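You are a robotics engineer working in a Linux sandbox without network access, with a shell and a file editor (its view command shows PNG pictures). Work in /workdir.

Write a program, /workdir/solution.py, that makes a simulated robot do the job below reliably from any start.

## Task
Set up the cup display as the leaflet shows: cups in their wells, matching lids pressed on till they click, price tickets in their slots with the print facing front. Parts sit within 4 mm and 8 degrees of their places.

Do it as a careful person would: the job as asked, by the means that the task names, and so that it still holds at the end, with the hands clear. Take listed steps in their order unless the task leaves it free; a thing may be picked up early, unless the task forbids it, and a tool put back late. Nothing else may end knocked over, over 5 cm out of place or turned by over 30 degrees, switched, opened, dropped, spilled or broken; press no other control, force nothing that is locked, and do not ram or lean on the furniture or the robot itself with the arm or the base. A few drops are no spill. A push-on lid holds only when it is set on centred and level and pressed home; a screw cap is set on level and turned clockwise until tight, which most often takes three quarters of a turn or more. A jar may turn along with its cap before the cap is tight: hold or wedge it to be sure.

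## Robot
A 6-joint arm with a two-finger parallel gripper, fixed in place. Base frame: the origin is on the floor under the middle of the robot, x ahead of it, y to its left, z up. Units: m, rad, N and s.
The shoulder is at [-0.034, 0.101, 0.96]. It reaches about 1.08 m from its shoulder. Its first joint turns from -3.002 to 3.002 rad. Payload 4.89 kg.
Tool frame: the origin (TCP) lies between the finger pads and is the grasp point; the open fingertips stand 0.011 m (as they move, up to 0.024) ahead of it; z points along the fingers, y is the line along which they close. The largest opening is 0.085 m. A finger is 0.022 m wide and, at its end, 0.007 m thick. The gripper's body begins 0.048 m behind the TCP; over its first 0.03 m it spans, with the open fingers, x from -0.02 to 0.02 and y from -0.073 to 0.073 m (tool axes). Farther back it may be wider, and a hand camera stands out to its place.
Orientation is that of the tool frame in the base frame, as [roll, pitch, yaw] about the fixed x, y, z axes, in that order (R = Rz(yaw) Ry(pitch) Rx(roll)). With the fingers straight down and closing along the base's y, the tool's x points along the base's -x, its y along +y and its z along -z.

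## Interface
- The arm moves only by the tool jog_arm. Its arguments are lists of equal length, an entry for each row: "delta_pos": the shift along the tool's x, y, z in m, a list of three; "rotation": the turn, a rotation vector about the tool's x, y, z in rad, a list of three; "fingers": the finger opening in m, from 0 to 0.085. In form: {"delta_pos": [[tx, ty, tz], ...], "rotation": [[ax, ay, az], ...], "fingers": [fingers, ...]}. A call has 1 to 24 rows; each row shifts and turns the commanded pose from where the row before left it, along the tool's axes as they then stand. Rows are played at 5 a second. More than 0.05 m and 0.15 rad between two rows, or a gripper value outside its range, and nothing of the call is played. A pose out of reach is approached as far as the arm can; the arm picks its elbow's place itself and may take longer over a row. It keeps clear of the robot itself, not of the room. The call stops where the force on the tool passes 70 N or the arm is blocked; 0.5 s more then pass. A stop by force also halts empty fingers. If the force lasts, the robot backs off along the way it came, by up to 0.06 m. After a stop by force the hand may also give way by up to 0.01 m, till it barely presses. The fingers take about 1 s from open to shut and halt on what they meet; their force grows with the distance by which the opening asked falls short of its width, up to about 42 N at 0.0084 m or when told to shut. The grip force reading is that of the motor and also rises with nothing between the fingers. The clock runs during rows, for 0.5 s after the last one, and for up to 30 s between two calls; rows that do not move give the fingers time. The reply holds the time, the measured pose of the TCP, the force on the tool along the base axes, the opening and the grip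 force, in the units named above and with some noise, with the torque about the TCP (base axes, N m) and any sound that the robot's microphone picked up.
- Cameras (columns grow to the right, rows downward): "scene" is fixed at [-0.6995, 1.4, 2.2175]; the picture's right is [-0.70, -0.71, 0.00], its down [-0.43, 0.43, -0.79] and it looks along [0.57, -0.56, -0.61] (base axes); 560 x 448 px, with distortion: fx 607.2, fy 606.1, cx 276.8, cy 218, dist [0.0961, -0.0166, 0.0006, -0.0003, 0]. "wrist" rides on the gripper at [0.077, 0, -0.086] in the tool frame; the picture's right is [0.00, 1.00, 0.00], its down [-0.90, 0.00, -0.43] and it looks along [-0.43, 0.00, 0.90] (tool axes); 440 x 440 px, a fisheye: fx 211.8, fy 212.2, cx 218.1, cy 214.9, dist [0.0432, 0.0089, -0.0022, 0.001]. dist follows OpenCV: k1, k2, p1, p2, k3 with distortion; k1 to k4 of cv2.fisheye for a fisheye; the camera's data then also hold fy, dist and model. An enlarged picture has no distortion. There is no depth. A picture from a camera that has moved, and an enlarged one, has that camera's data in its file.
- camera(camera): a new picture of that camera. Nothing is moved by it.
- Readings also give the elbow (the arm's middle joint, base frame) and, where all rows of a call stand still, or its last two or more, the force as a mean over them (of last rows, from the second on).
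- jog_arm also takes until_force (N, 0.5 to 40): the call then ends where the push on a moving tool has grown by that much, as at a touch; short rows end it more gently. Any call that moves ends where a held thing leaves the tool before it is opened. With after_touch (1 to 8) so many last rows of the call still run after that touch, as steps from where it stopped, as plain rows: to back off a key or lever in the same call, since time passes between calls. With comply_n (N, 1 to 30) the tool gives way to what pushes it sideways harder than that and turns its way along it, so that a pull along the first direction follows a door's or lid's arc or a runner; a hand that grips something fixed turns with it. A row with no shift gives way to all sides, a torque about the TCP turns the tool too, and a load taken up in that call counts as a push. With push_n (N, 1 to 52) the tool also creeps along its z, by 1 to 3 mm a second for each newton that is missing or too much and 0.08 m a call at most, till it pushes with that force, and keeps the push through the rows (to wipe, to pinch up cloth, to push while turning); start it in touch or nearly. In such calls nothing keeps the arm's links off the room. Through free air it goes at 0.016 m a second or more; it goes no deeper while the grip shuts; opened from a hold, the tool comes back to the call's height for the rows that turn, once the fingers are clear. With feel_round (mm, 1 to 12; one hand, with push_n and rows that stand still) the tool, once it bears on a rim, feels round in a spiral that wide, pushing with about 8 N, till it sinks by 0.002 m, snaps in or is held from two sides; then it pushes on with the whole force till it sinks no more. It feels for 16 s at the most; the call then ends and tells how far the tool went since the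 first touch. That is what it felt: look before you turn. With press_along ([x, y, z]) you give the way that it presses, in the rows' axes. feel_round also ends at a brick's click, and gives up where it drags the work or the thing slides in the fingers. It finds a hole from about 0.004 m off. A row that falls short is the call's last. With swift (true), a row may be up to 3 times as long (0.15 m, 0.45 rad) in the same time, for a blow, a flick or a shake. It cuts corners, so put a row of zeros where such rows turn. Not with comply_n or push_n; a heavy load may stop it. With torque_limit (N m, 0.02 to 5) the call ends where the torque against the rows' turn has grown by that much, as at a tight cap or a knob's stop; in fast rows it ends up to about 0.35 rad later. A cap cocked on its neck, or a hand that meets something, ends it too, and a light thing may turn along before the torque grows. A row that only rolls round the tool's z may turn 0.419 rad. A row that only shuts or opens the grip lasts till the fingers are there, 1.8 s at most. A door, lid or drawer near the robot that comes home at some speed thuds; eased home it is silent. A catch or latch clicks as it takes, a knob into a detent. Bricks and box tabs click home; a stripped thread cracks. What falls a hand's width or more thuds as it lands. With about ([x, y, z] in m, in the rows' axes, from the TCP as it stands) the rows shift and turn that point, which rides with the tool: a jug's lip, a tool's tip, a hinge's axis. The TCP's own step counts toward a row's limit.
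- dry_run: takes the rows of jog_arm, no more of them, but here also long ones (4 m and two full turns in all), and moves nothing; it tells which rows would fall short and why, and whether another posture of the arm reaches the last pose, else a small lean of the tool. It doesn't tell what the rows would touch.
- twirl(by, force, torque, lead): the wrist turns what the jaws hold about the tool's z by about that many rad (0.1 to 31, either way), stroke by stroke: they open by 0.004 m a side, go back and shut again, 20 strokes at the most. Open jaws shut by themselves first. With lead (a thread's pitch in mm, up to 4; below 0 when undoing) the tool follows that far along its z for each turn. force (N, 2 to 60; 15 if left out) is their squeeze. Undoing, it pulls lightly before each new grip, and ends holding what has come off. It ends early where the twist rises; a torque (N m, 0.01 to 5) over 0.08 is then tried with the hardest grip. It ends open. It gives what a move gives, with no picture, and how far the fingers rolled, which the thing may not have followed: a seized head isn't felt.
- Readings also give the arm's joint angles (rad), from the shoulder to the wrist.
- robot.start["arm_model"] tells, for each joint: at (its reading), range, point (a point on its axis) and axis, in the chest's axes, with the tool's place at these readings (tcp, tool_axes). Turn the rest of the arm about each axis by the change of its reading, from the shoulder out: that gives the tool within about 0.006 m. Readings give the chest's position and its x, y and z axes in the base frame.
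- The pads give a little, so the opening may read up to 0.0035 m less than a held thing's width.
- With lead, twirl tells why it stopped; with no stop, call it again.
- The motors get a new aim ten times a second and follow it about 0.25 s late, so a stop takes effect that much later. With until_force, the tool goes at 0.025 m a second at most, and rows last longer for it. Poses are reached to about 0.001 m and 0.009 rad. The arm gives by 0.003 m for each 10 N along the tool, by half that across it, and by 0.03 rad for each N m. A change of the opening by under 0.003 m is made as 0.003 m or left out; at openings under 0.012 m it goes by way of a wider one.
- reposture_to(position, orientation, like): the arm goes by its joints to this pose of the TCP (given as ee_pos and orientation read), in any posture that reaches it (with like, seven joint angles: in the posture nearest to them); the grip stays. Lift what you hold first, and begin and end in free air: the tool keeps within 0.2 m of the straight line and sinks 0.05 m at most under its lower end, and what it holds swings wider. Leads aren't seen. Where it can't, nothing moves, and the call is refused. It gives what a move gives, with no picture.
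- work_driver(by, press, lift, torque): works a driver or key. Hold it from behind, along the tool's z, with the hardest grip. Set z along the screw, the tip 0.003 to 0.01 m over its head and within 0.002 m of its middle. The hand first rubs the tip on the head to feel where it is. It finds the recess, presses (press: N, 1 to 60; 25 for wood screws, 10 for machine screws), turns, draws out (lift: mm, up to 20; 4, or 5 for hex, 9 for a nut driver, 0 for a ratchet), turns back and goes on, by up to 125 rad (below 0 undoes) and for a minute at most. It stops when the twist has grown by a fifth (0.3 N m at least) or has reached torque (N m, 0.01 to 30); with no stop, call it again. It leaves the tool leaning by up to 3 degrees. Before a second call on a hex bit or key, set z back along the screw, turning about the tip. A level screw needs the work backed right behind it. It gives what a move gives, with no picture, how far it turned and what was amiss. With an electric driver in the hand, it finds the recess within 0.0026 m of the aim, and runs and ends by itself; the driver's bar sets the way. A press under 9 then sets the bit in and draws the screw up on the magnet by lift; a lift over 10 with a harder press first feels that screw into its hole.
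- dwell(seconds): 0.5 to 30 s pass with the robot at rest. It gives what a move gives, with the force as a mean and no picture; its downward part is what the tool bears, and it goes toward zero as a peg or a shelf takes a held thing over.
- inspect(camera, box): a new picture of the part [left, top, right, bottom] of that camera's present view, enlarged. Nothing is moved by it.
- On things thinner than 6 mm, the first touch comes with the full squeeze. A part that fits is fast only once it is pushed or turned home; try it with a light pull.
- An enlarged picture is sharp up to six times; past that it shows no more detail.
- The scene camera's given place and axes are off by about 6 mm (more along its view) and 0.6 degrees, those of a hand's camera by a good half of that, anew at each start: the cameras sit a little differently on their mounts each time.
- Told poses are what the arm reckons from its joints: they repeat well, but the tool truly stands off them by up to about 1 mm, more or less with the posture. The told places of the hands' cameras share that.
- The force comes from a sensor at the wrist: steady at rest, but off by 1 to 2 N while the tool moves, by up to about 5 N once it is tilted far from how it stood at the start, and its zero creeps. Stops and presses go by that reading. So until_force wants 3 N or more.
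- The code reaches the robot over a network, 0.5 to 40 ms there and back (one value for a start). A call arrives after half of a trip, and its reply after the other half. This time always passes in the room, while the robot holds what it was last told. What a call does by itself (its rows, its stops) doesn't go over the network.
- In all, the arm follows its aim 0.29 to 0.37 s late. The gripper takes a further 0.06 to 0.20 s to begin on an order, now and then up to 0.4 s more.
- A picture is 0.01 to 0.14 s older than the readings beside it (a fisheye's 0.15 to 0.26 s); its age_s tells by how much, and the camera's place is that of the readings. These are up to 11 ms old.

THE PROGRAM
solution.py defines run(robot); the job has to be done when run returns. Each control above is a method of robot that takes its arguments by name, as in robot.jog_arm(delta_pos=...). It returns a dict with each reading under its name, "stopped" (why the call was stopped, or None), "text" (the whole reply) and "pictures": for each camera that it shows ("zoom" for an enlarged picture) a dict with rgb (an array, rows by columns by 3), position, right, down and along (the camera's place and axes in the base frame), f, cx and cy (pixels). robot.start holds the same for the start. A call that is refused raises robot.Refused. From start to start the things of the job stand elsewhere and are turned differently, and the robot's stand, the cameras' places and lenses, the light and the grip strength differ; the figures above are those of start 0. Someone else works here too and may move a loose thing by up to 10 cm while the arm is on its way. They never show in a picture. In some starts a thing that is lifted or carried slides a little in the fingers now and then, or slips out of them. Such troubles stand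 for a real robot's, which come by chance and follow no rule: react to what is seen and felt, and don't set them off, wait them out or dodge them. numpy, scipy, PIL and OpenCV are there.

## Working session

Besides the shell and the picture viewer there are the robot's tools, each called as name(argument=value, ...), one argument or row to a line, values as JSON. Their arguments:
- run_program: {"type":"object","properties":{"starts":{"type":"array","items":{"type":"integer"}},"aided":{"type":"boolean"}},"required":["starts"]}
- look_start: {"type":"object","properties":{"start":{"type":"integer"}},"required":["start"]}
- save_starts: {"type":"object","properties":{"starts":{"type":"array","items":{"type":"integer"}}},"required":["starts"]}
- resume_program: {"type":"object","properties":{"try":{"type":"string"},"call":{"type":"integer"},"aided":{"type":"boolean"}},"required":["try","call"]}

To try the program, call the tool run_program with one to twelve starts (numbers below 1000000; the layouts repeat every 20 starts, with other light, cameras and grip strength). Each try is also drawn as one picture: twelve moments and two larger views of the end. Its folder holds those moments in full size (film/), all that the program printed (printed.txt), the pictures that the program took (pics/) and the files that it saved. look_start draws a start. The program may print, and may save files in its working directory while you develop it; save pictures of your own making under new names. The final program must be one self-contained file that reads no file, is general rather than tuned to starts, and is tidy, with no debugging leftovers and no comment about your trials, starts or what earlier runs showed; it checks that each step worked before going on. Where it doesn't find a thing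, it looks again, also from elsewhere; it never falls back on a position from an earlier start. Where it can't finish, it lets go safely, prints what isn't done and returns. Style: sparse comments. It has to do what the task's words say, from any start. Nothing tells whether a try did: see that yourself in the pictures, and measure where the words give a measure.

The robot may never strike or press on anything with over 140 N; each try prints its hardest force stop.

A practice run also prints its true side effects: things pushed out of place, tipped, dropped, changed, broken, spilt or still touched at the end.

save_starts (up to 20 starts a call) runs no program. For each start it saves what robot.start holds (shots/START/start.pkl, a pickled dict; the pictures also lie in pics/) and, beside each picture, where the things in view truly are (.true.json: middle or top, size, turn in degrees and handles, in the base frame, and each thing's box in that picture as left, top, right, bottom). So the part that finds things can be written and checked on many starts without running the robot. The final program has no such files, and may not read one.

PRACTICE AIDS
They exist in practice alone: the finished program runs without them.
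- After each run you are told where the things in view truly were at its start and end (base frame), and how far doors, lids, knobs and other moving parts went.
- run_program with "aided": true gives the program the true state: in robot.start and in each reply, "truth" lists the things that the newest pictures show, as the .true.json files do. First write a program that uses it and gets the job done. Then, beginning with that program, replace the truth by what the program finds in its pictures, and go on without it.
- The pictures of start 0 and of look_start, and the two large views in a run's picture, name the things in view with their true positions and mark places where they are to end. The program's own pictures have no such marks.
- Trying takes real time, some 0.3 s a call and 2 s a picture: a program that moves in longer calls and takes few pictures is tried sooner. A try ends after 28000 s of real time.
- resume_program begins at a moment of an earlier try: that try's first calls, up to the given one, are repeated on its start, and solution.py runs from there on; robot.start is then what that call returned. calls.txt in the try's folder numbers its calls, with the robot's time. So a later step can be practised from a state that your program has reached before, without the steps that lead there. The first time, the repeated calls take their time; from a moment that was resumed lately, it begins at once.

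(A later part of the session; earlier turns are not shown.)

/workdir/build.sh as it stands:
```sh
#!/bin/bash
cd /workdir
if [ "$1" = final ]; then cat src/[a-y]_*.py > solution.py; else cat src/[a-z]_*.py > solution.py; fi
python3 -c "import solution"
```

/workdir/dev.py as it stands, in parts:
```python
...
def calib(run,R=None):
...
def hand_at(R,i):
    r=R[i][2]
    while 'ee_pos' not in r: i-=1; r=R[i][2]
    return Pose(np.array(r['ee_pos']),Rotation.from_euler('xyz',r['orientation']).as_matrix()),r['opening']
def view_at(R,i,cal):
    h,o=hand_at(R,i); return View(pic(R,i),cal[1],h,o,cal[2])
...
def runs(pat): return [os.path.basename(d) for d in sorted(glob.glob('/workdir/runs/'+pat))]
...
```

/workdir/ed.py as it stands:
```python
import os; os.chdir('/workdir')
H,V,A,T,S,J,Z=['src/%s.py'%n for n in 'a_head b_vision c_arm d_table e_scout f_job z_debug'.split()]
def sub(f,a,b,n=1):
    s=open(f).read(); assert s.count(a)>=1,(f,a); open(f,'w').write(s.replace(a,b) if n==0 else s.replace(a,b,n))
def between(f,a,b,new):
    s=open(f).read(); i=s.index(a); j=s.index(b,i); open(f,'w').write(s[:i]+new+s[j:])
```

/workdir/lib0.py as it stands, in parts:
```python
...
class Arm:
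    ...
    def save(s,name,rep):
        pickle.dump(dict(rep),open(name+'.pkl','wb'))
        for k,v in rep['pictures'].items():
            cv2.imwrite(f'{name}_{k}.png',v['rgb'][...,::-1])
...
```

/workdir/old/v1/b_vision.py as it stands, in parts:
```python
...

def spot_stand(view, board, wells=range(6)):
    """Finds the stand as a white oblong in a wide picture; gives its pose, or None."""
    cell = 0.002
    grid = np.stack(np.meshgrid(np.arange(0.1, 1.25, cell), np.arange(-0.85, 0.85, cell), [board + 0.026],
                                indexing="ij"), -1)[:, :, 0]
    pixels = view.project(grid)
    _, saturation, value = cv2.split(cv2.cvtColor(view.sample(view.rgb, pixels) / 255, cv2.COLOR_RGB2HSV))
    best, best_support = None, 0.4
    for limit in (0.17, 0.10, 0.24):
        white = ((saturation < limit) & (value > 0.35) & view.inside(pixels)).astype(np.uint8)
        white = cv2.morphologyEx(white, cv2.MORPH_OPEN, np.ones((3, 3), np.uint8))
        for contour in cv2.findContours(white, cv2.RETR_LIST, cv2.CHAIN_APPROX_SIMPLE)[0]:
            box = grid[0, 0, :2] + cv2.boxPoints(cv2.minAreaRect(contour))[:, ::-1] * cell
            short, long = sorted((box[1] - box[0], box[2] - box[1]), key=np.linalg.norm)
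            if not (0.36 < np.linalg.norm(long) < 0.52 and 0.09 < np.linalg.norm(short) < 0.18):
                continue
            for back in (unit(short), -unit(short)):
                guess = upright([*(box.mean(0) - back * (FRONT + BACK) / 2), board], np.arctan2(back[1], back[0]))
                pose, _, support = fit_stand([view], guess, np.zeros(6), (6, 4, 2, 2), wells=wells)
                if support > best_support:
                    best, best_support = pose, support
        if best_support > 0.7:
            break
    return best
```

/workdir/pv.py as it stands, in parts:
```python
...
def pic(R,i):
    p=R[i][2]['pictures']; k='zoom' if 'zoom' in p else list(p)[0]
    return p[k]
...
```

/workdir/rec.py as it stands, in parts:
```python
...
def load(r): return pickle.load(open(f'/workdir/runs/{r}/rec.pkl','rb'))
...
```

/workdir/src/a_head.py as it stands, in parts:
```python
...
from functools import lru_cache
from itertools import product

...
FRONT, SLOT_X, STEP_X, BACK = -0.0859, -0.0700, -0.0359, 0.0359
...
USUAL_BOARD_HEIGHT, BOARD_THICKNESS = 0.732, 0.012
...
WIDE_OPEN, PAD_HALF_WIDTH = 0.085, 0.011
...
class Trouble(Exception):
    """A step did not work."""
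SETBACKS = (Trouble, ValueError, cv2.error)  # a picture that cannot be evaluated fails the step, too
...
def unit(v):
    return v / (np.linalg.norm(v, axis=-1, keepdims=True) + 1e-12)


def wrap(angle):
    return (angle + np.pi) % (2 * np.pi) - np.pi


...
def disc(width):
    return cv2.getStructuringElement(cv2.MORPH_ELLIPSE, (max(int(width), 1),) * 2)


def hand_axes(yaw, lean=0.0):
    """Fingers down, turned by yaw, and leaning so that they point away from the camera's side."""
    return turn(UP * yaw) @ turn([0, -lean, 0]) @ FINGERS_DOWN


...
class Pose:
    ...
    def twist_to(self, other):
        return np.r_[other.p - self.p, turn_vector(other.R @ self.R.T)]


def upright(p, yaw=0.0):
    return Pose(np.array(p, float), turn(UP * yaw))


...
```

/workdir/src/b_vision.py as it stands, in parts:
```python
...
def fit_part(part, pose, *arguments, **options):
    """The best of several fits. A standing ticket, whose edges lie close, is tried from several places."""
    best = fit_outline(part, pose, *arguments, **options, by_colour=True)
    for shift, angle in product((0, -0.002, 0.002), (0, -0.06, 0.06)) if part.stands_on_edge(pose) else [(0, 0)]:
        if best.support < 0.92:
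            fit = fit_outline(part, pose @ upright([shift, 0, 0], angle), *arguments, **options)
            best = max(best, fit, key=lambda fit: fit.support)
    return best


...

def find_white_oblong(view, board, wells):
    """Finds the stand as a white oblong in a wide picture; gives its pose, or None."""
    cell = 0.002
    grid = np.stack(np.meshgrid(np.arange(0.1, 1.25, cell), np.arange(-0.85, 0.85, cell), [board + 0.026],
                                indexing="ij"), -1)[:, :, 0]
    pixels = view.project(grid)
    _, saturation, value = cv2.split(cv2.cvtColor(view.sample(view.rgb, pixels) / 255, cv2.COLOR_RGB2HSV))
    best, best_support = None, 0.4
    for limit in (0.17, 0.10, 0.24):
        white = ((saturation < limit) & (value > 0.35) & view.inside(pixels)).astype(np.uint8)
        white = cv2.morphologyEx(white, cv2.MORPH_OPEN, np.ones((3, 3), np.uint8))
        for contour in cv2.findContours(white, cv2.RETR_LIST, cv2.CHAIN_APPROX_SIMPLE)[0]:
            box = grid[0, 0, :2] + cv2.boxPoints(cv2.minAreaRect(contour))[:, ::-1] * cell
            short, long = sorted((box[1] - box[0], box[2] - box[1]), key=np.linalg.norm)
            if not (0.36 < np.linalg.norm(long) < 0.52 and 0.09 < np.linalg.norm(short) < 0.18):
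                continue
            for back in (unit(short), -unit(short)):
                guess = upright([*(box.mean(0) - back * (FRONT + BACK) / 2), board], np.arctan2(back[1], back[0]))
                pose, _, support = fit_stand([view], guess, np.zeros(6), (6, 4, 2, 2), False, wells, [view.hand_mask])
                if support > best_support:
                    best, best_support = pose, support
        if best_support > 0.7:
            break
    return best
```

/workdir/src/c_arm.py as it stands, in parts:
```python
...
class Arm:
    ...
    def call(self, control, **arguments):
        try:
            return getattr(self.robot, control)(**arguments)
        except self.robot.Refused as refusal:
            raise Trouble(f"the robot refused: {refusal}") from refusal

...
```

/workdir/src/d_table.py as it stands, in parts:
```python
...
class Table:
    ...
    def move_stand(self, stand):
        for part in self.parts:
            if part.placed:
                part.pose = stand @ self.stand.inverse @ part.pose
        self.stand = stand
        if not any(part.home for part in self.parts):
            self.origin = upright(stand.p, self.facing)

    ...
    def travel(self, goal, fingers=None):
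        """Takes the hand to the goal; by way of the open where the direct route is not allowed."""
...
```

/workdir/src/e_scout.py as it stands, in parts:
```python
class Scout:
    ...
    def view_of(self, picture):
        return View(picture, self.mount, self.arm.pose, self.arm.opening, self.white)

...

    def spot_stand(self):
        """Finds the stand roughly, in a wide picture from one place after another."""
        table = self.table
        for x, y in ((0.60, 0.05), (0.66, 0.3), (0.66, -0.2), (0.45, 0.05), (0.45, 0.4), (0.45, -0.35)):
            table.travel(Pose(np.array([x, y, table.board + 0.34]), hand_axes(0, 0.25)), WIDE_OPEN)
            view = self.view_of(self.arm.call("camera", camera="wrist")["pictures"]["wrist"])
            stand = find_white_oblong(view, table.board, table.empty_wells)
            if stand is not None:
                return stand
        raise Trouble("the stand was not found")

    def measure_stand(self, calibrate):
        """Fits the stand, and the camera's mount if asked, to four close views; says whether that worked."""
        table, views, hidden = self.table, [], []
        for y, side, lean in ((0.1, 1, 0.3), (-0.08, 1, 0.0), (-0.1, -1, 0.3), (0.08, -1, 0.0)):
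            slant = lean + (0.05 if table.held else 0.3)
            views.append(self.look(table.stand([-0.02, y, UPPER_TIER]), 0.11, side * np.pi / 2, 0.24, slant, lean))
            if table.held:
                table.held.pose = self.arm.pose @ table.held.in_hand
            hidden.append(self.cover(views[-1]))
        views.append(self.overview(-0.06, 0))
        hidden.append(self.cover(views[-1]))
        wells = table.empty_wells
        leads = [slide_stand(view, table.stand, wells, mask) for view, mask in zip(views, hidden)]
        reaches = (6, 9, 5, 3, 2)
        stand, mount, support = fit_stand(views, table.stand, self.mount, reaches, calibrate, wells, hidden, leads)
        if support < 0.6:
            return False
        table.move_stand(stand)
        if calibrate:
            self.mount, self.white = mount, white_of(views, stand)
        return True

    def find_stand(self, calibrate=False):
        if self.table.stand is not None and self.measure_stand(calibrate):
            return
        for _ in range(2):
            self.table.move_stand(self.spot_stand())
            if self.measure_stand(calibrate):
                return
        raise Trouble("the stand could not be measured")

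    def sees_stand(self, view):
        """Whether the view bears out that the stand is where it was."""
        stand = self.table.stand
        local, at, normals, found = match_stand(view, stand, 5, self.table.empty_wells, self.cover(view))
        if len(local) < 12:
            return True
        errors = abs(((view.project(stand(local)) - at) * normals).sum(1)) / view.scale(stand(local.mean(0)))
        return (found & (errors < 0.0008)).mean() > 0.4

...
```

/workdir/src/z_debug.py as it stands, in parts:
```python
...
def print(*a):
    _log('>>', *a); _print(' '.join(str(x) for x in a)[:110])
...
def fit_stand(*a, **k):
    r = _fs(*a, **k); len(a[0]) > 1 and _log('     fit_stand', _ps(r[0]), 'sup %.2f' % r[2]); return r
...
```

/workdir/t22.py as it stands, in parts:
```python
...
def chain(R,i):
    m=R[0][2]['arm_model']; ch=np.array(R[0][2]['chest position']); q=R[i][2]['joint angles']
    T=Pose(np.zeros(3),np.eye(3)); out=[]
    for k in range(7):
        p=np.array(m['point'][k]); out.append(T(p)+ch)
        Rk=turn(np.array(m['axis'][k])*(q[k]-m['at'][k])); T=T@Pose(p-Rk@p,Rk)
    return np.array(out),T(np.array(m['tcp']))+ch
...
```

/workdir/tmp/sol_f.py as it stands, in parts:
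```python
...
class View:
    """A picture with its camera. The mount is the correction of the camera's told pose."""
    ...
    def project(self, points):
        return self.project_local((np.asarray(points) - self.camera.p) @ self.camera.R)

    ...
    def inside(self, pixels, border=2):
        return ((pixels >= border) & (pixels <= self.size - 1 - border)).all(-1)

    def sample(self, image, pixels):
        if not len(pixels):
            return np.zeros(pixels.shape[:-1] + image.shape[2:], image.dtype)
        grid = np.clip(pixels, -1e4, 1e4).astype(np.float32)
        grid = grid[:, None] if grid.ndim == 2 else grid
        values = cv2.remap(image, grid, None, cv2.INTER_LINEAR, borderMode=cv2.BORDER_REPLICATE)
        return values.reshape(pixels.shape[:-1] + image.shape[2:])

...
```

```bash
cd /workdir && cat rec.py pv.py; cat > t32.py <<'EOF'
from dev import *
run=sys.argv[1]
R=load(run)
i=[k for k,r in enumerate(R) if r[0]=='camera'][0]
view=view_at(R,i,[None,np.zeros(6),np.ones(3)])
board=USUAL_BOARD_HEIGHT; wells=range(6)
cell = 0.002
grid = np.stack(np.meshgrid(np.arange(0.1, 1.25, cell), np.arange(-0.85, 0.85, cell), [board + 0.026], indexing="ij"), -1)[:, :, 0]
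pixels = view.project(grid)
img=view.sample(view.rgb, pixels)
_, saturation, value = cv2.split(cv2.cvtColor(img / 255, cv2.COLOR_RGB2HSV))
outs=[img.astype(np.uint8)]
for limit in (0.17, 0.10, 0.24):
    white = ((saturation < limit) & (value > 0.35) & view.inside(pixels)).astype(np.uint8)
    white = cv2.morphologyEx(white, cv2.MORPH_OPEN, np.ones((3, 3), np.uint8))
    outs.append(np.dstack([white*255]*3))
    for contour in cv2.findContours(white, cv2.RETR_LIST, cv2.CHAIN_APPROX_SIMPLE)[0]:
        box = grid[0, 0, :2] + cv2.boxPoints(cv2.minAreaRect(contour))[:, ::-1] * cell
        short, long = sorted((box[1] - box[0], box[2] - box[1]), key=np.linalg.norm)
        if not (0.36 < np.linalg.norm(long) < 0.52 and 0.09 < np.linalg.norm(short) < 0.18): continue
        for back in (unit(short), -unit(short)):
            guess = upright([*(box.mean(0) - back * (FRONT + BACK) / 2), board], np.arctan2(back[1], back[0]))
            pose, _, support = fit_stand([view], guess, np.zeros(6), (6, 4, 2, 2), False, wells, [view.hand_mask])
            print(limit,guess.p,round(guess.yaw,2),pose.p,round(pose.yaw,2),support)
from PIL import Image
o=[x[::-1,::-1] for x in outs]
Image.fromarray(np.vstack([np.hstack(o[:2]),np.hstack(o[2:])])).resize((1275,862)).save('tmp/v.png')
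EOF
python3 t32.py 028_start82
```

```text
import pickle,sys,numpy as np
def load(r): return pickle.load(open(f'/workdir/runs/{r}/rec.pkl','rb'))
def show(R,a,b):
    for i in range(a,min(b,len(R))):
        n,kw,rep=R[i]
        if n=='jog_arm':
            d=np.array(kw['delta_pos']).sum(0)*1e3
            o={k:v for k,v in kw.items() if k not in('delta_pos','rotation','fingers')}
            print(i,'t%.1f'%rep['t'],'rows',len(kw['delta_pos']),'d',d.round(1),'f%.4f'%kw['fingers'][-1],o,'->',(np.array(rep['ee_pos'])*1e3).round(1),'F',rep['contact_force'],'T',rep['wrist_torque'],'w',rep['opening'],rep['finger_force'],(rep['stopped'] or '')[:60],rep.get('heard') or '')
        else: print(i,n,kw)
if __name__=='__main__':
    R=load(sys.argv[1])
    for a,b in zip(sys.argv[2::2],sys.argv[3::2]): show(R,int(a),int(b)); print()
import sys,cv2,numpy as np
from rec import load
def pic(R,i):
    p=R[i][2]['pictures']; k='zoom' if 'zoom' in p else list(p)[0]
    return p[k]
def sheet(ims,out,cols=3,scale=1.0,labels=None):
    ims=[cv2.resize(np.ascontiguousarray(im[...,:3]).astype(np.uint8),(int(440*scale),int(440*scale)),interpolation=cv2.INTER_AREA) for im in ims]
    for k,im in enumerate(ims):
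        if labels: cv2.putText(im,str(labels[k]),(4,16),0,0.5,(0,0,0),3); cv2.putText(im,str(labels[k]),(4,16),0,0.5,(255,255,255),1)
    while len(ims)%cols: ims.append(np.zeros_like(ims[0]))
    g=np.vstack([np.hstack(ims[i:i+cols]) for i in range(0,len(ims),cols)])
    cv2.imwrite(out,g[...,::-1])
if __name__=='__main__':
    ims=[];labs=[];R=None
    for a in sys.argv[3:]:
        if '_start' in a: R=load(a); name=a
        else: ims.append(pic(R,int(a))['rgb']); labs.append(name[3:]+' '+a)
    sheet(ims,'/workdir/tmp/v.png',int(sys.argv[1]),float(sys.argv[2]),labs)
0.17 [ 1.04 -0.73  0.73] 1.54 [ 1.12 -0.84  0.67] 1.55 0.5518518518518518
0.17 [ 1.03 -0.78  0.73] -1.6 [ 0.95 -0.66  0.79] -1.56 0.18226600985221675
0.17 [0.77 0.19 0.73] 0.0 [0.78 0.18 0.73] -0.0 0.5285714285714286
0.17 [0.72 0.19 0.73] -3.14 [0.73 0.18 0.72] 3.13 0.3457142857142857
0.1 [1.02 0.81 0.73] 1.57 [1.   0.75 0.76] 1.7 0.11363636363636363
0.1 [1.02 0.76 0.73] -1.57 [1.07 0.85 0.67] -1.88 0.1891025641025641
0.1 [0.72 0.19 0.73] 3.14 [0.73 0.18 0.72] 3.13 0.3457142857142857
0.1 [0.77 0.19 0.73] 0.0 [0.78 0.18 0.73] -0.0 0.5285714285714286
0.24 [0.72 0.18 0.73] 3.13 [0.73 0.18 0.72] 3.14 0.3457142857142857
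0.24 [0.77 0.18 0.73] -0.01 [0.78 0.18 0.73] -0.0 0.5285714285714286
0.24 [0.47 0.11 0.73] 0.13 [0.47 0.12 0.74] 0.18 0.16279069767441862
0.24 [0.42 0.11 0.73] -3.01 [0.41 0.11 0.74] -3.02 0.16610169491525423
```

View /workdir/tmp/v.png

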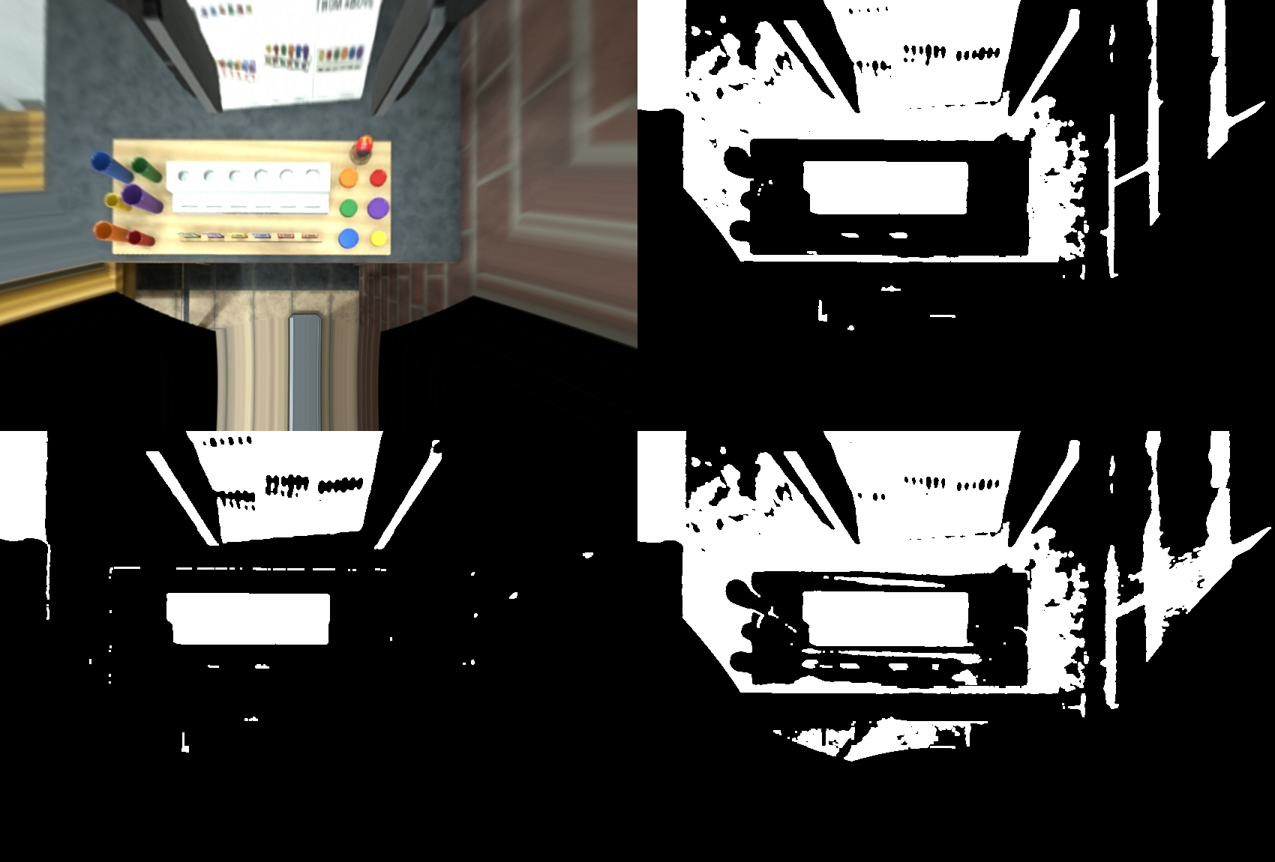

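```bash
cd /workdir && cat > t33.py <<'EOF'
from dev import *
seen=set()
cell = 0.002; board=USUAL_BOARD_HEIGHT; wells=range(6)
grid = np.stack(np.meshgrid(np.arange(0.1, 1.25, cell), np.arange(-0.85, 0.85, cell), [board + 0.026], indexing="ij"), -1)[:, :, 0]
import pickle
store={}
for run in runs('0[12]*')[::-1]:
    k=run.split('start')[1]
    if k in seen or not os.path.exists(f'runs/{run}/rec.pkl'): continue
    try: R=load(run)
    except Exception: continue
    ii=[j for j,r in enumerate(R) if r[0]=='camera']
    if not ii: continue
    seen.add(k)
    h,o=hand_at(R,ii[0]); cal=calib(run,R)
    store[run]=(pic(R,ii[0]),(h.p,h.R),o,None if cal is None else (cal[0].p,cal[0].R))
pickle.dump(store,open('tmp/first.pkl','wb')); print(len(store))
EOF
python3 t33.py
cat > t34.py <<'EOF'
from dev import *
import pickle
store=pickle.load(open('tmp/first.pkl','rb'))
cell = 0.002; board=USUAL_BOARD_HEIGHT; wells=range(6)
grid = np.stack(np.meshgrid(np.arange(0.1, 1.25, cell), np.arange(-0.85, 0.85, cell), [board + 0.026], indexing="ij"), -1)[:, :, 0]
for run,(p,h,o,st) in store.items():
    view=View(p,np.zeros(6),Pose(*h),o)
    true=np.array([.78,.18,.732]) if st is None else st[0]
    pixels = view.project(grid)
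    _, saturation, value = cv2.split(cv2.cvtColor(view.sample(view.rgb, pixels) / 255, cv2.COLOR_RGB2HSV))
    out=[]
    for limit in (0.17, 0.10, 0.24):
        white = ((saturation < limit) & (value > 0.35) & view.inside(pixels)).astype(np.uint8)
        white = cv2.morphologyEx(white, cv2.MORPH_OPEN, np.ones((3, 3), np.uint8))
        t='-';f=[]
        for contour in cv2.findContours(white, cv2.RETR_LIST, cv2.CHAIN_APPROX_SIMPLE)[0]:
            box = grid[0, 0, :2] + cv2.boxPoints(cv2.minAreaRect(contour))[:, ::-1] * cell
            short, long = sorted((box[1] - box[0], box[2] - box[1]), key=np.linalg.norm)
            if not (0.36 < np.linalg.norm(long) < 0.52 and 0.09 < np.linalg.norm(short) < 0.18): continue
            fill=cv2.contourArea(contour)*cell**2/np.linalg.norm(long)/np.linalg.norm(short)
            res=[]
            for back in (unit(short), -unit(short)):
                guess = upright([*(box.mean(0) - back * (FRONT + BACK) / 2), board], np.arctan2(back[1], back[0]))
                pose, _, support = fit_stand([view], guess, np.zeros(6), (6, 4, 2, 2), False, wells, [view.hand_mask])
                res.append((support,np.linalg.norm(pose.p-guess.p),np.linalg.norm(guess.p-true)))
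            res.sort(key=lambda r:r[2])
            if res[0][2]<0.025: t='f%.2f s%.2f/%.2f d%.0f'%(fill,res[0][0],res[1][0],res[0][1]*1e3)
            else: f.append('(f%.2f s%.2f d%.0f)'%(fill,max(res)[0],max(res)[1]*1e3))
        out.append(t+''.join(f))
    print(run.split('start')[1],' | '.join(out))
EOF
python3 t34.py
```

```text
72
84 f0.97 s1.00/0.43 d1 | f0.97 s1.00/0.43 d2 | f0.98 s1.00/0.43 d2
83 f0.98 s1.00/0.39 d4 | f0.92 s1.00/0.39 d4 | f0.98 s1.00/0.40 d4
82 f0.97 s0.53/0.35 d6(f0.27 s0.55 d156) | f0.97 s0.53/0.35 d6(f0.60 s0.19 d118) | f0.93 s0.53/0.35 d5(f0.46 s0.17 d5)
81 f0.96 s0.99/0.42 d11 | f0.96 s0.99/0.42 d10 | f0.96 s0.99/0.42 d11
80 f0.96 s1.00/0.33 d5 | f0.96 s1.00/0.33 d5 | f0.98 s1.00/0.33 d5
79 f0.96 s1.00/0.34 d5 | f0.96 s1.00/0.34 d5(f0.60 s0.15 d23) | f0.96 s1.00/0.34 d5
78 f0.96 s1.00/0.33 d2 | f0.95 s1.00/0.33 d1 | f0.97 s1.00/0.33 d1
77 f0.96 s0.86/0.40 d3 | f0.97 s0.86/0.24 d3 | f0.96 s0.86/0.39 d3
76 f0.97 s0.85/0.36 d2 | f0.97 s0.85/0.36 d2 | f0.97 s0.85/0.36 d3
75 f0.96 s1.00/0.17 d3 | f0.97 s1.00/0.41 d2 | f0.96 s1.00/0.41 d4
74 f0.96 s1.00/0.42 d3 | f0.97 s1.00/0.42 d4 | f0.98 s1.00/0.42 d4
73 f0.97 s1.00/0.35 d5 | f0.96 s1.00/0.35 d5 | f0.96 s1.00/0.29 d5
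19 f0.97 s1.00/0.38 d3 | f0.97 s1.00/0.38 d3 | f0.97 s1.00/0.37 d5
18 f0.97 s1.00/0.33 d6 | f0.98 s1.00/0.32 d6 | f0.98 s1.00/0.33 d6
17 f0.96 s0.71/0.38 d7 | - | f0.96 s0.71/0.41 d7
16 f0.97 s0.93/0.35 d2 | f0.96 s0.93/0.35 d2 | f0.95 s0.93/0.35 d2
9 f0.95 s0.99/0.44 d4 | - | -
8 f0.97 s1.00/0.46 d1 | f0.96 s1.00/0.46 d1 | f0.97 s1.00/0.46 d2
7 f0.96 s1.00/0.40 d2 | f0.96 s1.00/0.39 d2 | f0.96 s1.00/0.39 d2
6 f0.96 s0.55/0.45 d1 | f0.96 s0.55/0.45 d1 | f0.97 s0.55/0.45 d2(f0.22 s0.18 d296)
5 f0.98 s1.00/0.45 d3 | f0.96 s1.00/0.45 d2 | f0.98 s1.00/0.45 d3
3 f0.95 s1.00/0.35 d5 | f0.96 s1.00/0.41 d5 | f0.96 s1.00/0.42 d5
14 f0.97 s1.00/0.33 d4 | f0.95 s1.00/0.33 d4 | f0.96 s1.00/0.33 d4
12 f0.98 s1.00/0.34 d5 | f0.97 s1.00/0.34 d6 | f0.98 s1.00/0.34 d6
11 f0.96 s1.00/0.34 d8 | f0.96 s1.00/0.34 d8 | f0.96 s1.00/0.35 d7
0 f0.96 s0.99/0.35 d5(f0.50 s0.22 d10) | f0.97 s0.99/0.35 d5 | f0.98 s0.99/0.35 d5(f0.50 s0.22 d10)
4 f0.97 s1.00/0.44 d4 | f0.96 s1.00/0.44 d4 | f0.97 s1.00/0.44 d4
2 f0.96 s1.00/0.40 d3 | - | f0.96 s1.00/0.40 d3
15 f0.96 s0.97/0.37 d2 | f0.96 s0.97/0.38 d2 | f0.96 s0.97/0.37 d2
13 f0.95 s1.00/0.41 d4 | f0.93 s1.00/0.40 d4 | f0.94 s1.00/0.39 d4
10 f0.97 s1.00/0.32 d2 | f0.97 s1.00/0.32 d2 | f0.97 s1.00/0.32 d3
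1 f0.96 s0.92/0.43 d3 | f0.96 s0.93/0.43 d3 | f0.96 s0.92/0.43 d3
72 f0.96 s1.00/0.32 d4 | f0.97 s1.00/0.32 d4 | f0.98 s1.00/0.32 d4
71 f0.96 s0.93/0.39 d6 | f0.97 s0.93/0.39 d5 | f0.96 s0.93/0.39 d5
70 f0.97 s1.00/0.34 d7 | f0.96 s1.00/0.35 d7 | f0.96 s1.00/0.35 d7
69 f0.96 s1.00/0.34 d3 | - | f0.97 s1.00/0.35 d4
68 f0.96 s1.00/0.45 d1 | - | f0.98 s1.00/0.45 d1
67 f0.96 s0.97/0.36 d11(f0.29 s0.27 d96) | f0.96 s0.97/0.25 d11(f0.29 s0.24 d111) | f0.96 s0.97/0.28 d11(f0.29 s0.27 d96)
66 f0.96 s1.00/0.42 d5 | f0.96 s1.00/0.42 d5 | f0.96 s1.00/0.42 d5(f0.20 s0.50 d39)
65 f0.97 s1.00/0.34 d2 | f0.97 s1.00/0.34 d3 | f0.97 s1.00/0.34 d3
64 f0.97 s1.00/0.45 d1 | f0.96 s1.00/0.45 d1 | f0.96 s1.00/0.45 d2
63 f0.96 s0.78/0.41 d5 | f0.96 s0.78/0.41 d5 | f0.95 s0.78/0.40 d6
62 f0.97 s1.00/0.41 d5 | - | f0.97 s1.00/0.41 d5
60 f0.96 s1.00/0.34 d6 | f0.95 s1.00/0.35 d6 | f0.96 s1.00/0.34 d6
61 f0.98 s1.00/0.42 d2 | f0.96 s1.00/0.42 d1 | f0.97 s1.00/0.42 d2
59 f0.95 s1.00/0.35 d3 | - | f0.95 s1.00/0.39 d3
58 f0.98 s1.00/0.33 d8 | f0.96 s1.00/0.33 d7 | f0.96 s1.00/0.33 d7
57 f0.97 s0.71/0.25 d6 | f0.95 s0.71/0.25 d7 | f0.97 s0.71/0.25 d6
56 f0.97 s1.00/0.41 d4 | f0.96 s1.00/0.41 d4 | f0.96 s1.00/0.40 d4
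55 f0.97 s1.00/0.43 d2 | f0.93 s1.00/0.43 d2 | f0.97 s1.00/0.43 d2
54 f0.96 s1.00/0.43 d1 | - | f0.96 s1.00/0.43 d1
53 f0.96 s1.00/0.43 d3 | f0.96 s1.00/0.40 d3 | f0.96 s1.00/0.40 d2
52 f0.97 s1.00/0.32 d3 | f0.96 s1.00/0.31 d3 | f0.96 s1.00/0.31 d4
51 f0.96 s0.94/0.38 d2 | f0.97 s0.94/0.38 d2 | f0.97 s0.94/0.35 d3
50 f0.97 s1.00/0.36 d4 | f0.96 s1.00/0.36 d4 | f0.96 s1.00/0.36 d4
49 f0.96 s1.00/0.35 d3 | f0.96 s1.00/0.35 d3 | f0.96 s1.00/0.35 d4
48 f0.96 s1.00/0.43 d1 | f0.96 s1.00/0.43 d1 | f0.98 s1.00/0.44 d1
47 f0.96 s0.72/0.36 d2 | f0.95 s0.72/0.35 d1 | f0.95 s0.72/0.35 d1
46 f0.98 s1.00/0.42 d2 | - | f0.97 s1.00/0.42 d2
45 f0.96 s1.00/0.37 d2 | - | f0.96 s1.00/0.37 d3
44 f0.96 s1.00/0.44 d2 | f0.97 s1.00/0.44 d2 | f0.97 s1.00/0.44 d2
43 f0.97 s1.00/0.39 d1 | f0.96 s1.00/0.39 d1 | f0.96 s1.00/0.39 d1
42 f0.96 s1.00/0.39 d5 | - | f0.96 s1.00/0.44 d6
41 f0.96 s1.00/0.37 d4 | - | f0.98 s1.00/0.37 d3
40 f0.97 s1.00/0.33 d3(f0.53 s0.22 d60) | f0.96 s1.00/0.33 d2 | f0.96 s1.00/0.33 d2
33 f0.96 s1.00/0.40 d6(f0.49 s0.58 d19) | f0.97 s1.00/0.39 d6(f0.47 s0.58 d19) | f0.97 s1.00/0.42 d6(f0.50 s0.58 d19)
29 f0.96 s0.99/0.44 d7 | - | f0.98 s0.99/0.43 d7
25 f0.96 s1.00/0.35 d3 | f0.96 s1.00/0.35 d3 | f0.96 s1.00/0.35 d3
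24 f0.98 s1.00/0.43 d8 | f0.97 s1.00/0.44 d8 | f0.97 s1.00/0.43 d8
23 f0.96 s1.00/0.44 d10 | f0.96 s1.00/0.42 d10 | f0.96 s1.00/0.43 d10
22 f0.96 s0.99/0.35 d4 | f0.95 s0.99/0.37 d3 | f0.95 s0.99/0.34 d5
21 f0.96 s1.00/0.43 d4 | f0.97 s1.00/0.34 d4 | f0.97 s1.00/0.34 d5
```

```bash
cd /workdir && grep -h "fit_stand" runs/0[12]*/log.txt | awk '{print $NF}' | sort -n | uniq -c | head -30; grep "fit_stand" runs/0[12]*/log.txt | awk '$NF<0.85' | head -20
python3 - <<'EOF'
from ed import *
between(V,'def find_white_oblong','    return best\n','''def white_oblongs(view, board, wells):
    """Where the stand may be, going by the white oblongs in a wide picture; the likeliest pose first."""
    cell = 0.002
    grid = np.stack(np.meshgrid(np.arange(0.1, 1.25, cell), np.arange(-0.85, 0.85, cell), [board + 0.026],
                                indexing="ij"), -1)[:, :, 0]
    pixels = view.project(grid)
    _, saturation, value = cv2.split(cv2.cvtColor(view.sample(view.rgb, pixels) / 255, cv2.COLOR_RGB2HSV))
    scored = []
    for limit in (0.06, 0.10, 0.17, 0.24):
        white = ((saturation < limit) & (value > 0.35) & view.inside(pixels)).astype(np.uint8)
        white = cv2.morphologyEx(white, cv2.MORPH_OPEN, np.ones((3, 3), np.uint8))
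        for contour in cv2.findContours(white, cv2.RETR_LIST, cv2.CHAIN_APPROX_SIMPLE)[0]:
            box = grid[0, 0, :2] + cv2.boxPoints(cv2.minAreaRect(contour))[:, ::-1] * cell
            short, long = sorted((box[1] - box[0], box[2] - box[1]), key=np.linalg.norm)
            if not (0.36 < np.linalg.norm(long) < 0.52 and 0.09 < np.linalg.norm(short) < 0.18):
                continue
            filled = cv2.contourArea(contour) / np.prod(cv2.minAreaRect(contour)[1])
            for back in (unit(short), -unit(short)):
                guess = upright([*(box.mean(0) - back * (FRONT + BACK) / 2), board], np.arctan2(back[1], back[0]))
                pose, _, support = fit_stand([view], guess, np.zeros(6), (6, 4, 2, 2), False, wells, [view.hand_mask])
                if filled + support > 1.2 and np.linalg.norm(pose.p - guess.p) < 0.04:
                    scored.append((filled + support, pose))
    poses = []
    for _, pose in sorted(scored, key=lambda entry: -entry[0]):
        if all(np.linalg.norm(pose.twist_to(other)) > 0.1 for other in poses):
            poses.append(pose)
''')
s=open(V).read(); s=s.replace("            poses.append(pose)\n    return best\n","            poses.append(pose)\n    return poses[:2]\n"); open(V,'w').write(s)
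between(S,'    def spot_stand','    def measure_stand','''    def spot_stand(self):
        """Yields guesses at the stand's pose, from wide pictures taken at one place after another."""
        table = self.table
        for x, y in ((0.60, 0.05), (0.66, 0.22), (0.66, -0.1), (0.5, 0.05), (0.5, 0.3), (0.5, -0.2)):
            with suppress(*SETBACKS):
                table.travel(Pose(np.array([x, y, table.board + 0.34]), hand_axes(0, 0.25)), WIDE_OPEN)
                view = self.view_of(self.arm.call("camera", camera="wrist")["pictures"]["wrist"])
                yield from white_oblongs(view, table.board, table.empty_wells)

''')
between(S,'    def find_stand','    def sees_stand','''    def find_stand(self, calibrate=False):
        table = self.table
        known = [] if table.stand is None else [table.stand]
        for guess in chain(known, self.spot_stand()):
            table.move_stand(guess)
            with suppress(*SETBACKS):
                if self.measure_stand(calibrate):
                    return
        if known:
            table.move_stand(known[0])
        raise Trouble("the stand was not found")

''')
sub(H,'from itertools import product','from itertools import chain, product')
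EOF
tail -32 src/b_vision.py | tail -8
cat > t35.py <<'EOF'
from dev import *
import pickle,time
store=pickle.load(open('tmp/first.pkl','rb'))
for name,f in (('plain',lambda x:x),('bright',lambda x:x*1.2),('brighter',lambda x:x*1.35),('dark',lambda x:x*0.6),('warm',lambda x:x*[1.06,1,0.92]),('cold',lambda x:x*[0.92,1,1.08])):
    res=Counter(); bad=[]; t=time.time()
    for run,(p,h,o,st) in store.items():
        p=dict(p); p['rgb']=np.clip(f(np.asarray(p['rgb'])[...,:3].astype(float)),0,255)
        view=View(p,np.zeros(6),Pose(*h),o)
        true=Pose(np.array([.78,.18,.732]),np.eye(3)) if st is None else Pose(*st)
        c=white_oblongs(view,USUAL_BOARD_HEIGHT,range(6))
        s=''.join('R' if np.linalg.norm(q.p-true.p)<0.025 and abs(wrap(q.yaw-true.yaw))<0.1 else 'w' if np.linalg.norm(q.p-true.p)<0.09 else 'X' for q in c)
        res[s]+=1
        if not s.startswith('R') or 'X' in s: bad.append((run.split('start')[1],s))
    print(name,dict(res),bad,'%.2f s'%((time.time()-t)/len(store)))
EOF
python3 t35.py
```

```text
      1 0.11
      1 0.14
      1 0.17
      1 0.33
      3 0.34
      1 0.36
      1 0.38
      2 0.42
      3 0.43
      2 0.44
      1 0.45
      1 0.84
      2 0.92
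      1 0.93
      1 0.94
      3 0.95
      1 0.96
      3 0.97
     14 0.98
     68 0.99
     37 1.00
runs/012_start1/log.txt:     fit_stand [682.5  129.93 725.81] [  31.1    0.8 -176.7] sup 0.43
runs/012_start8/log.txt:     fit_stand [633.9   85.2  724.07] [  33.3    0.  -176.7] sup 0.45
runs/012_start9/log.txt:     fit_stand [679.25 134.51 726.18] [  30.6    0.9 -177.1] sup 0.44
runs/013_start0/log.txt:     fit_stand [586.79 130.91 724.13] [  38.9   -6.  -175.1] sup 0.34
runs/013_start10/log.txt:     fit_stand [824.39 -64.71 724.89] [-0.   0.   5.4] sup 0.17
runs/013_start10/log.txt:     fit_stand [733.75 -57.44 756.1 ] [   0.    -0.  -178.8] sup 0.11
runs/013_start10/log.txt:     fit_stand [584.31 -19.33 724.75] [-37.5   0.  175.9] sup 0.34
runs/013_start14/log.txt:     fit_stand [681.67  81.19 721.28] [-32.3  -0.1 177. ] sup 0.33
runs/013_start16/log.txt:     fit_stand [728.05  82.   726.05] [  30.4    7.8 -174.4] sup 0.38
runs/013_start17/log.txt:     fit_stand [765.96  88.   730.45] [-36.4   0.  176.3] sup 0.34
runs/013_start17/log.txt:     fit_stand [808.79  94.   716.38] [-0.7  1.5 -0.1] sup 0.42
runs/013_start17/log.txt:     fit_stand [808.86  87.9  736.59] [0.  3.2 0.6] sup 0.84
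runs/013_start17/log.txt:     fit_stand [765.27  87.54 730.63] [  35.8   -0.2 -176.3] sup 0.36
runs/013_start17/log.txt:     fit_stand [808.59  94.81 717.77] [-0.6  1.7 -0.1] sup 0.42
runs/013_start6/log.txt:     fit_stand [676.21  32.57 723.2 ] [  31.    -0.1 -177. ] sup 0.43
runs/013_start8/log.txt:     fit_stand [635.3   85.01 722.39] [  32.1    0.9 -176.7] sup 0.44
runs/013_start9/log.txt:     fit_stand [679.7  133.35 726.15] [  31.5    1.9 -176.7] sup 0.43
runs/023_start2/log.txt:     fit_stand [779.74 161.8  726.87] [-0.   0.3  4. ] sup 0.14
                    scored.append((filled + support, pose))
    poses = []
    for _, pose in sorted(scored, key=lambda entry: -entry[0]):
        if all(np.linalg.norm(pose.twist_to(other)) > 0.1 for other in poses):
            poses.append(pose)
    return poses[:2]


plain {'Rw': 72} [] 0.37 s
bright {'Rw': 67, 'R': 3, 'wR': 2} [('76', 'wR'), ('6', 'wR')] 0.38 s
brighter {'Rw': 63, 'wR': 1, '': 2, 'R': 6} [('83', 'wR'), ('82', ''), ('47', '')] 0.36 s
dark {'Rw': 71, '': 1} [('50', '')] 0.34 s
warm {'Rw': 65, '': 7} [('68', ''), ('59', ''), ('54', ''), ('46', ''), ('45', ''), ('41', ''), ('29', '')] 0.20 s
cold {'Rw': 64, 'R': 4, 'wR': 1, '': 3} [('6', 'wR'), ('15', ''), ('64', ''), ('52', '')] 0.31 s
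```

```bash
cd /workdir && python3 - <<'EOF'
from ed import *
sub(V,'''    _, saturation, value = cv2.split(cv2.cvtColor(view.sample(view.rgb, pixels) / 255, cv2.COLOR_RGB2HSV))
    scored = []
    for limit in (0.06, 0.10, 0.17, 0.24):
        white = ((saturation < limit) & (value > 0.35) & view.inside(pixels)).astype(np.uint8)
        white = cv2.morphologyEx(white, cv2.MORPH_OPEN, np.ones((3, 3), np.uint8))
''','''    rgb = view.sample(view.rgb, pixels)
    light = rgb.max(2) + 1
    pale = (np.ptp(rgb, axis=2) < 0.35 * light) & (light > 70) & view.inside(pixels)
    warmth = (rgb[..., 0] - rgb[..., 2]) / light
    scored = []
    for limit in (-0.04, 0.03, 0.10, 0.17, 0.24, 0.31):
        white = cv2.morphologyEx((pale & (warmth < limit)).astype(np.uint8), cv2.MORPH_OPEN, disc(3))
''')
EOF
python3 t35.py
```

```text
plain {'Rw': 72} [] 0.52 s
bright {'Rw': 67, 'R': 3, 'wR': 2} [('76', 'wR'), ('6', 'wR')] 0.50 s
brighter {'Rw': 63, 'wR': 2, '': 2, 'R': 5} [('83', 'wR'), ('82', ''), ('6', 'wR'), ('47', '')] 0.42 s
dark {'Rw': 71, 'R': 1} [] 0.43 s
warm {'Rw': 72} [] 0.32 s
cold {'Rw': 70, 'wR': 1, 'R': 1} [('6', 'wR')] 0.54 s
```

```bash
cd /workdir && ./build.sh
```

```text
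(no output)
```

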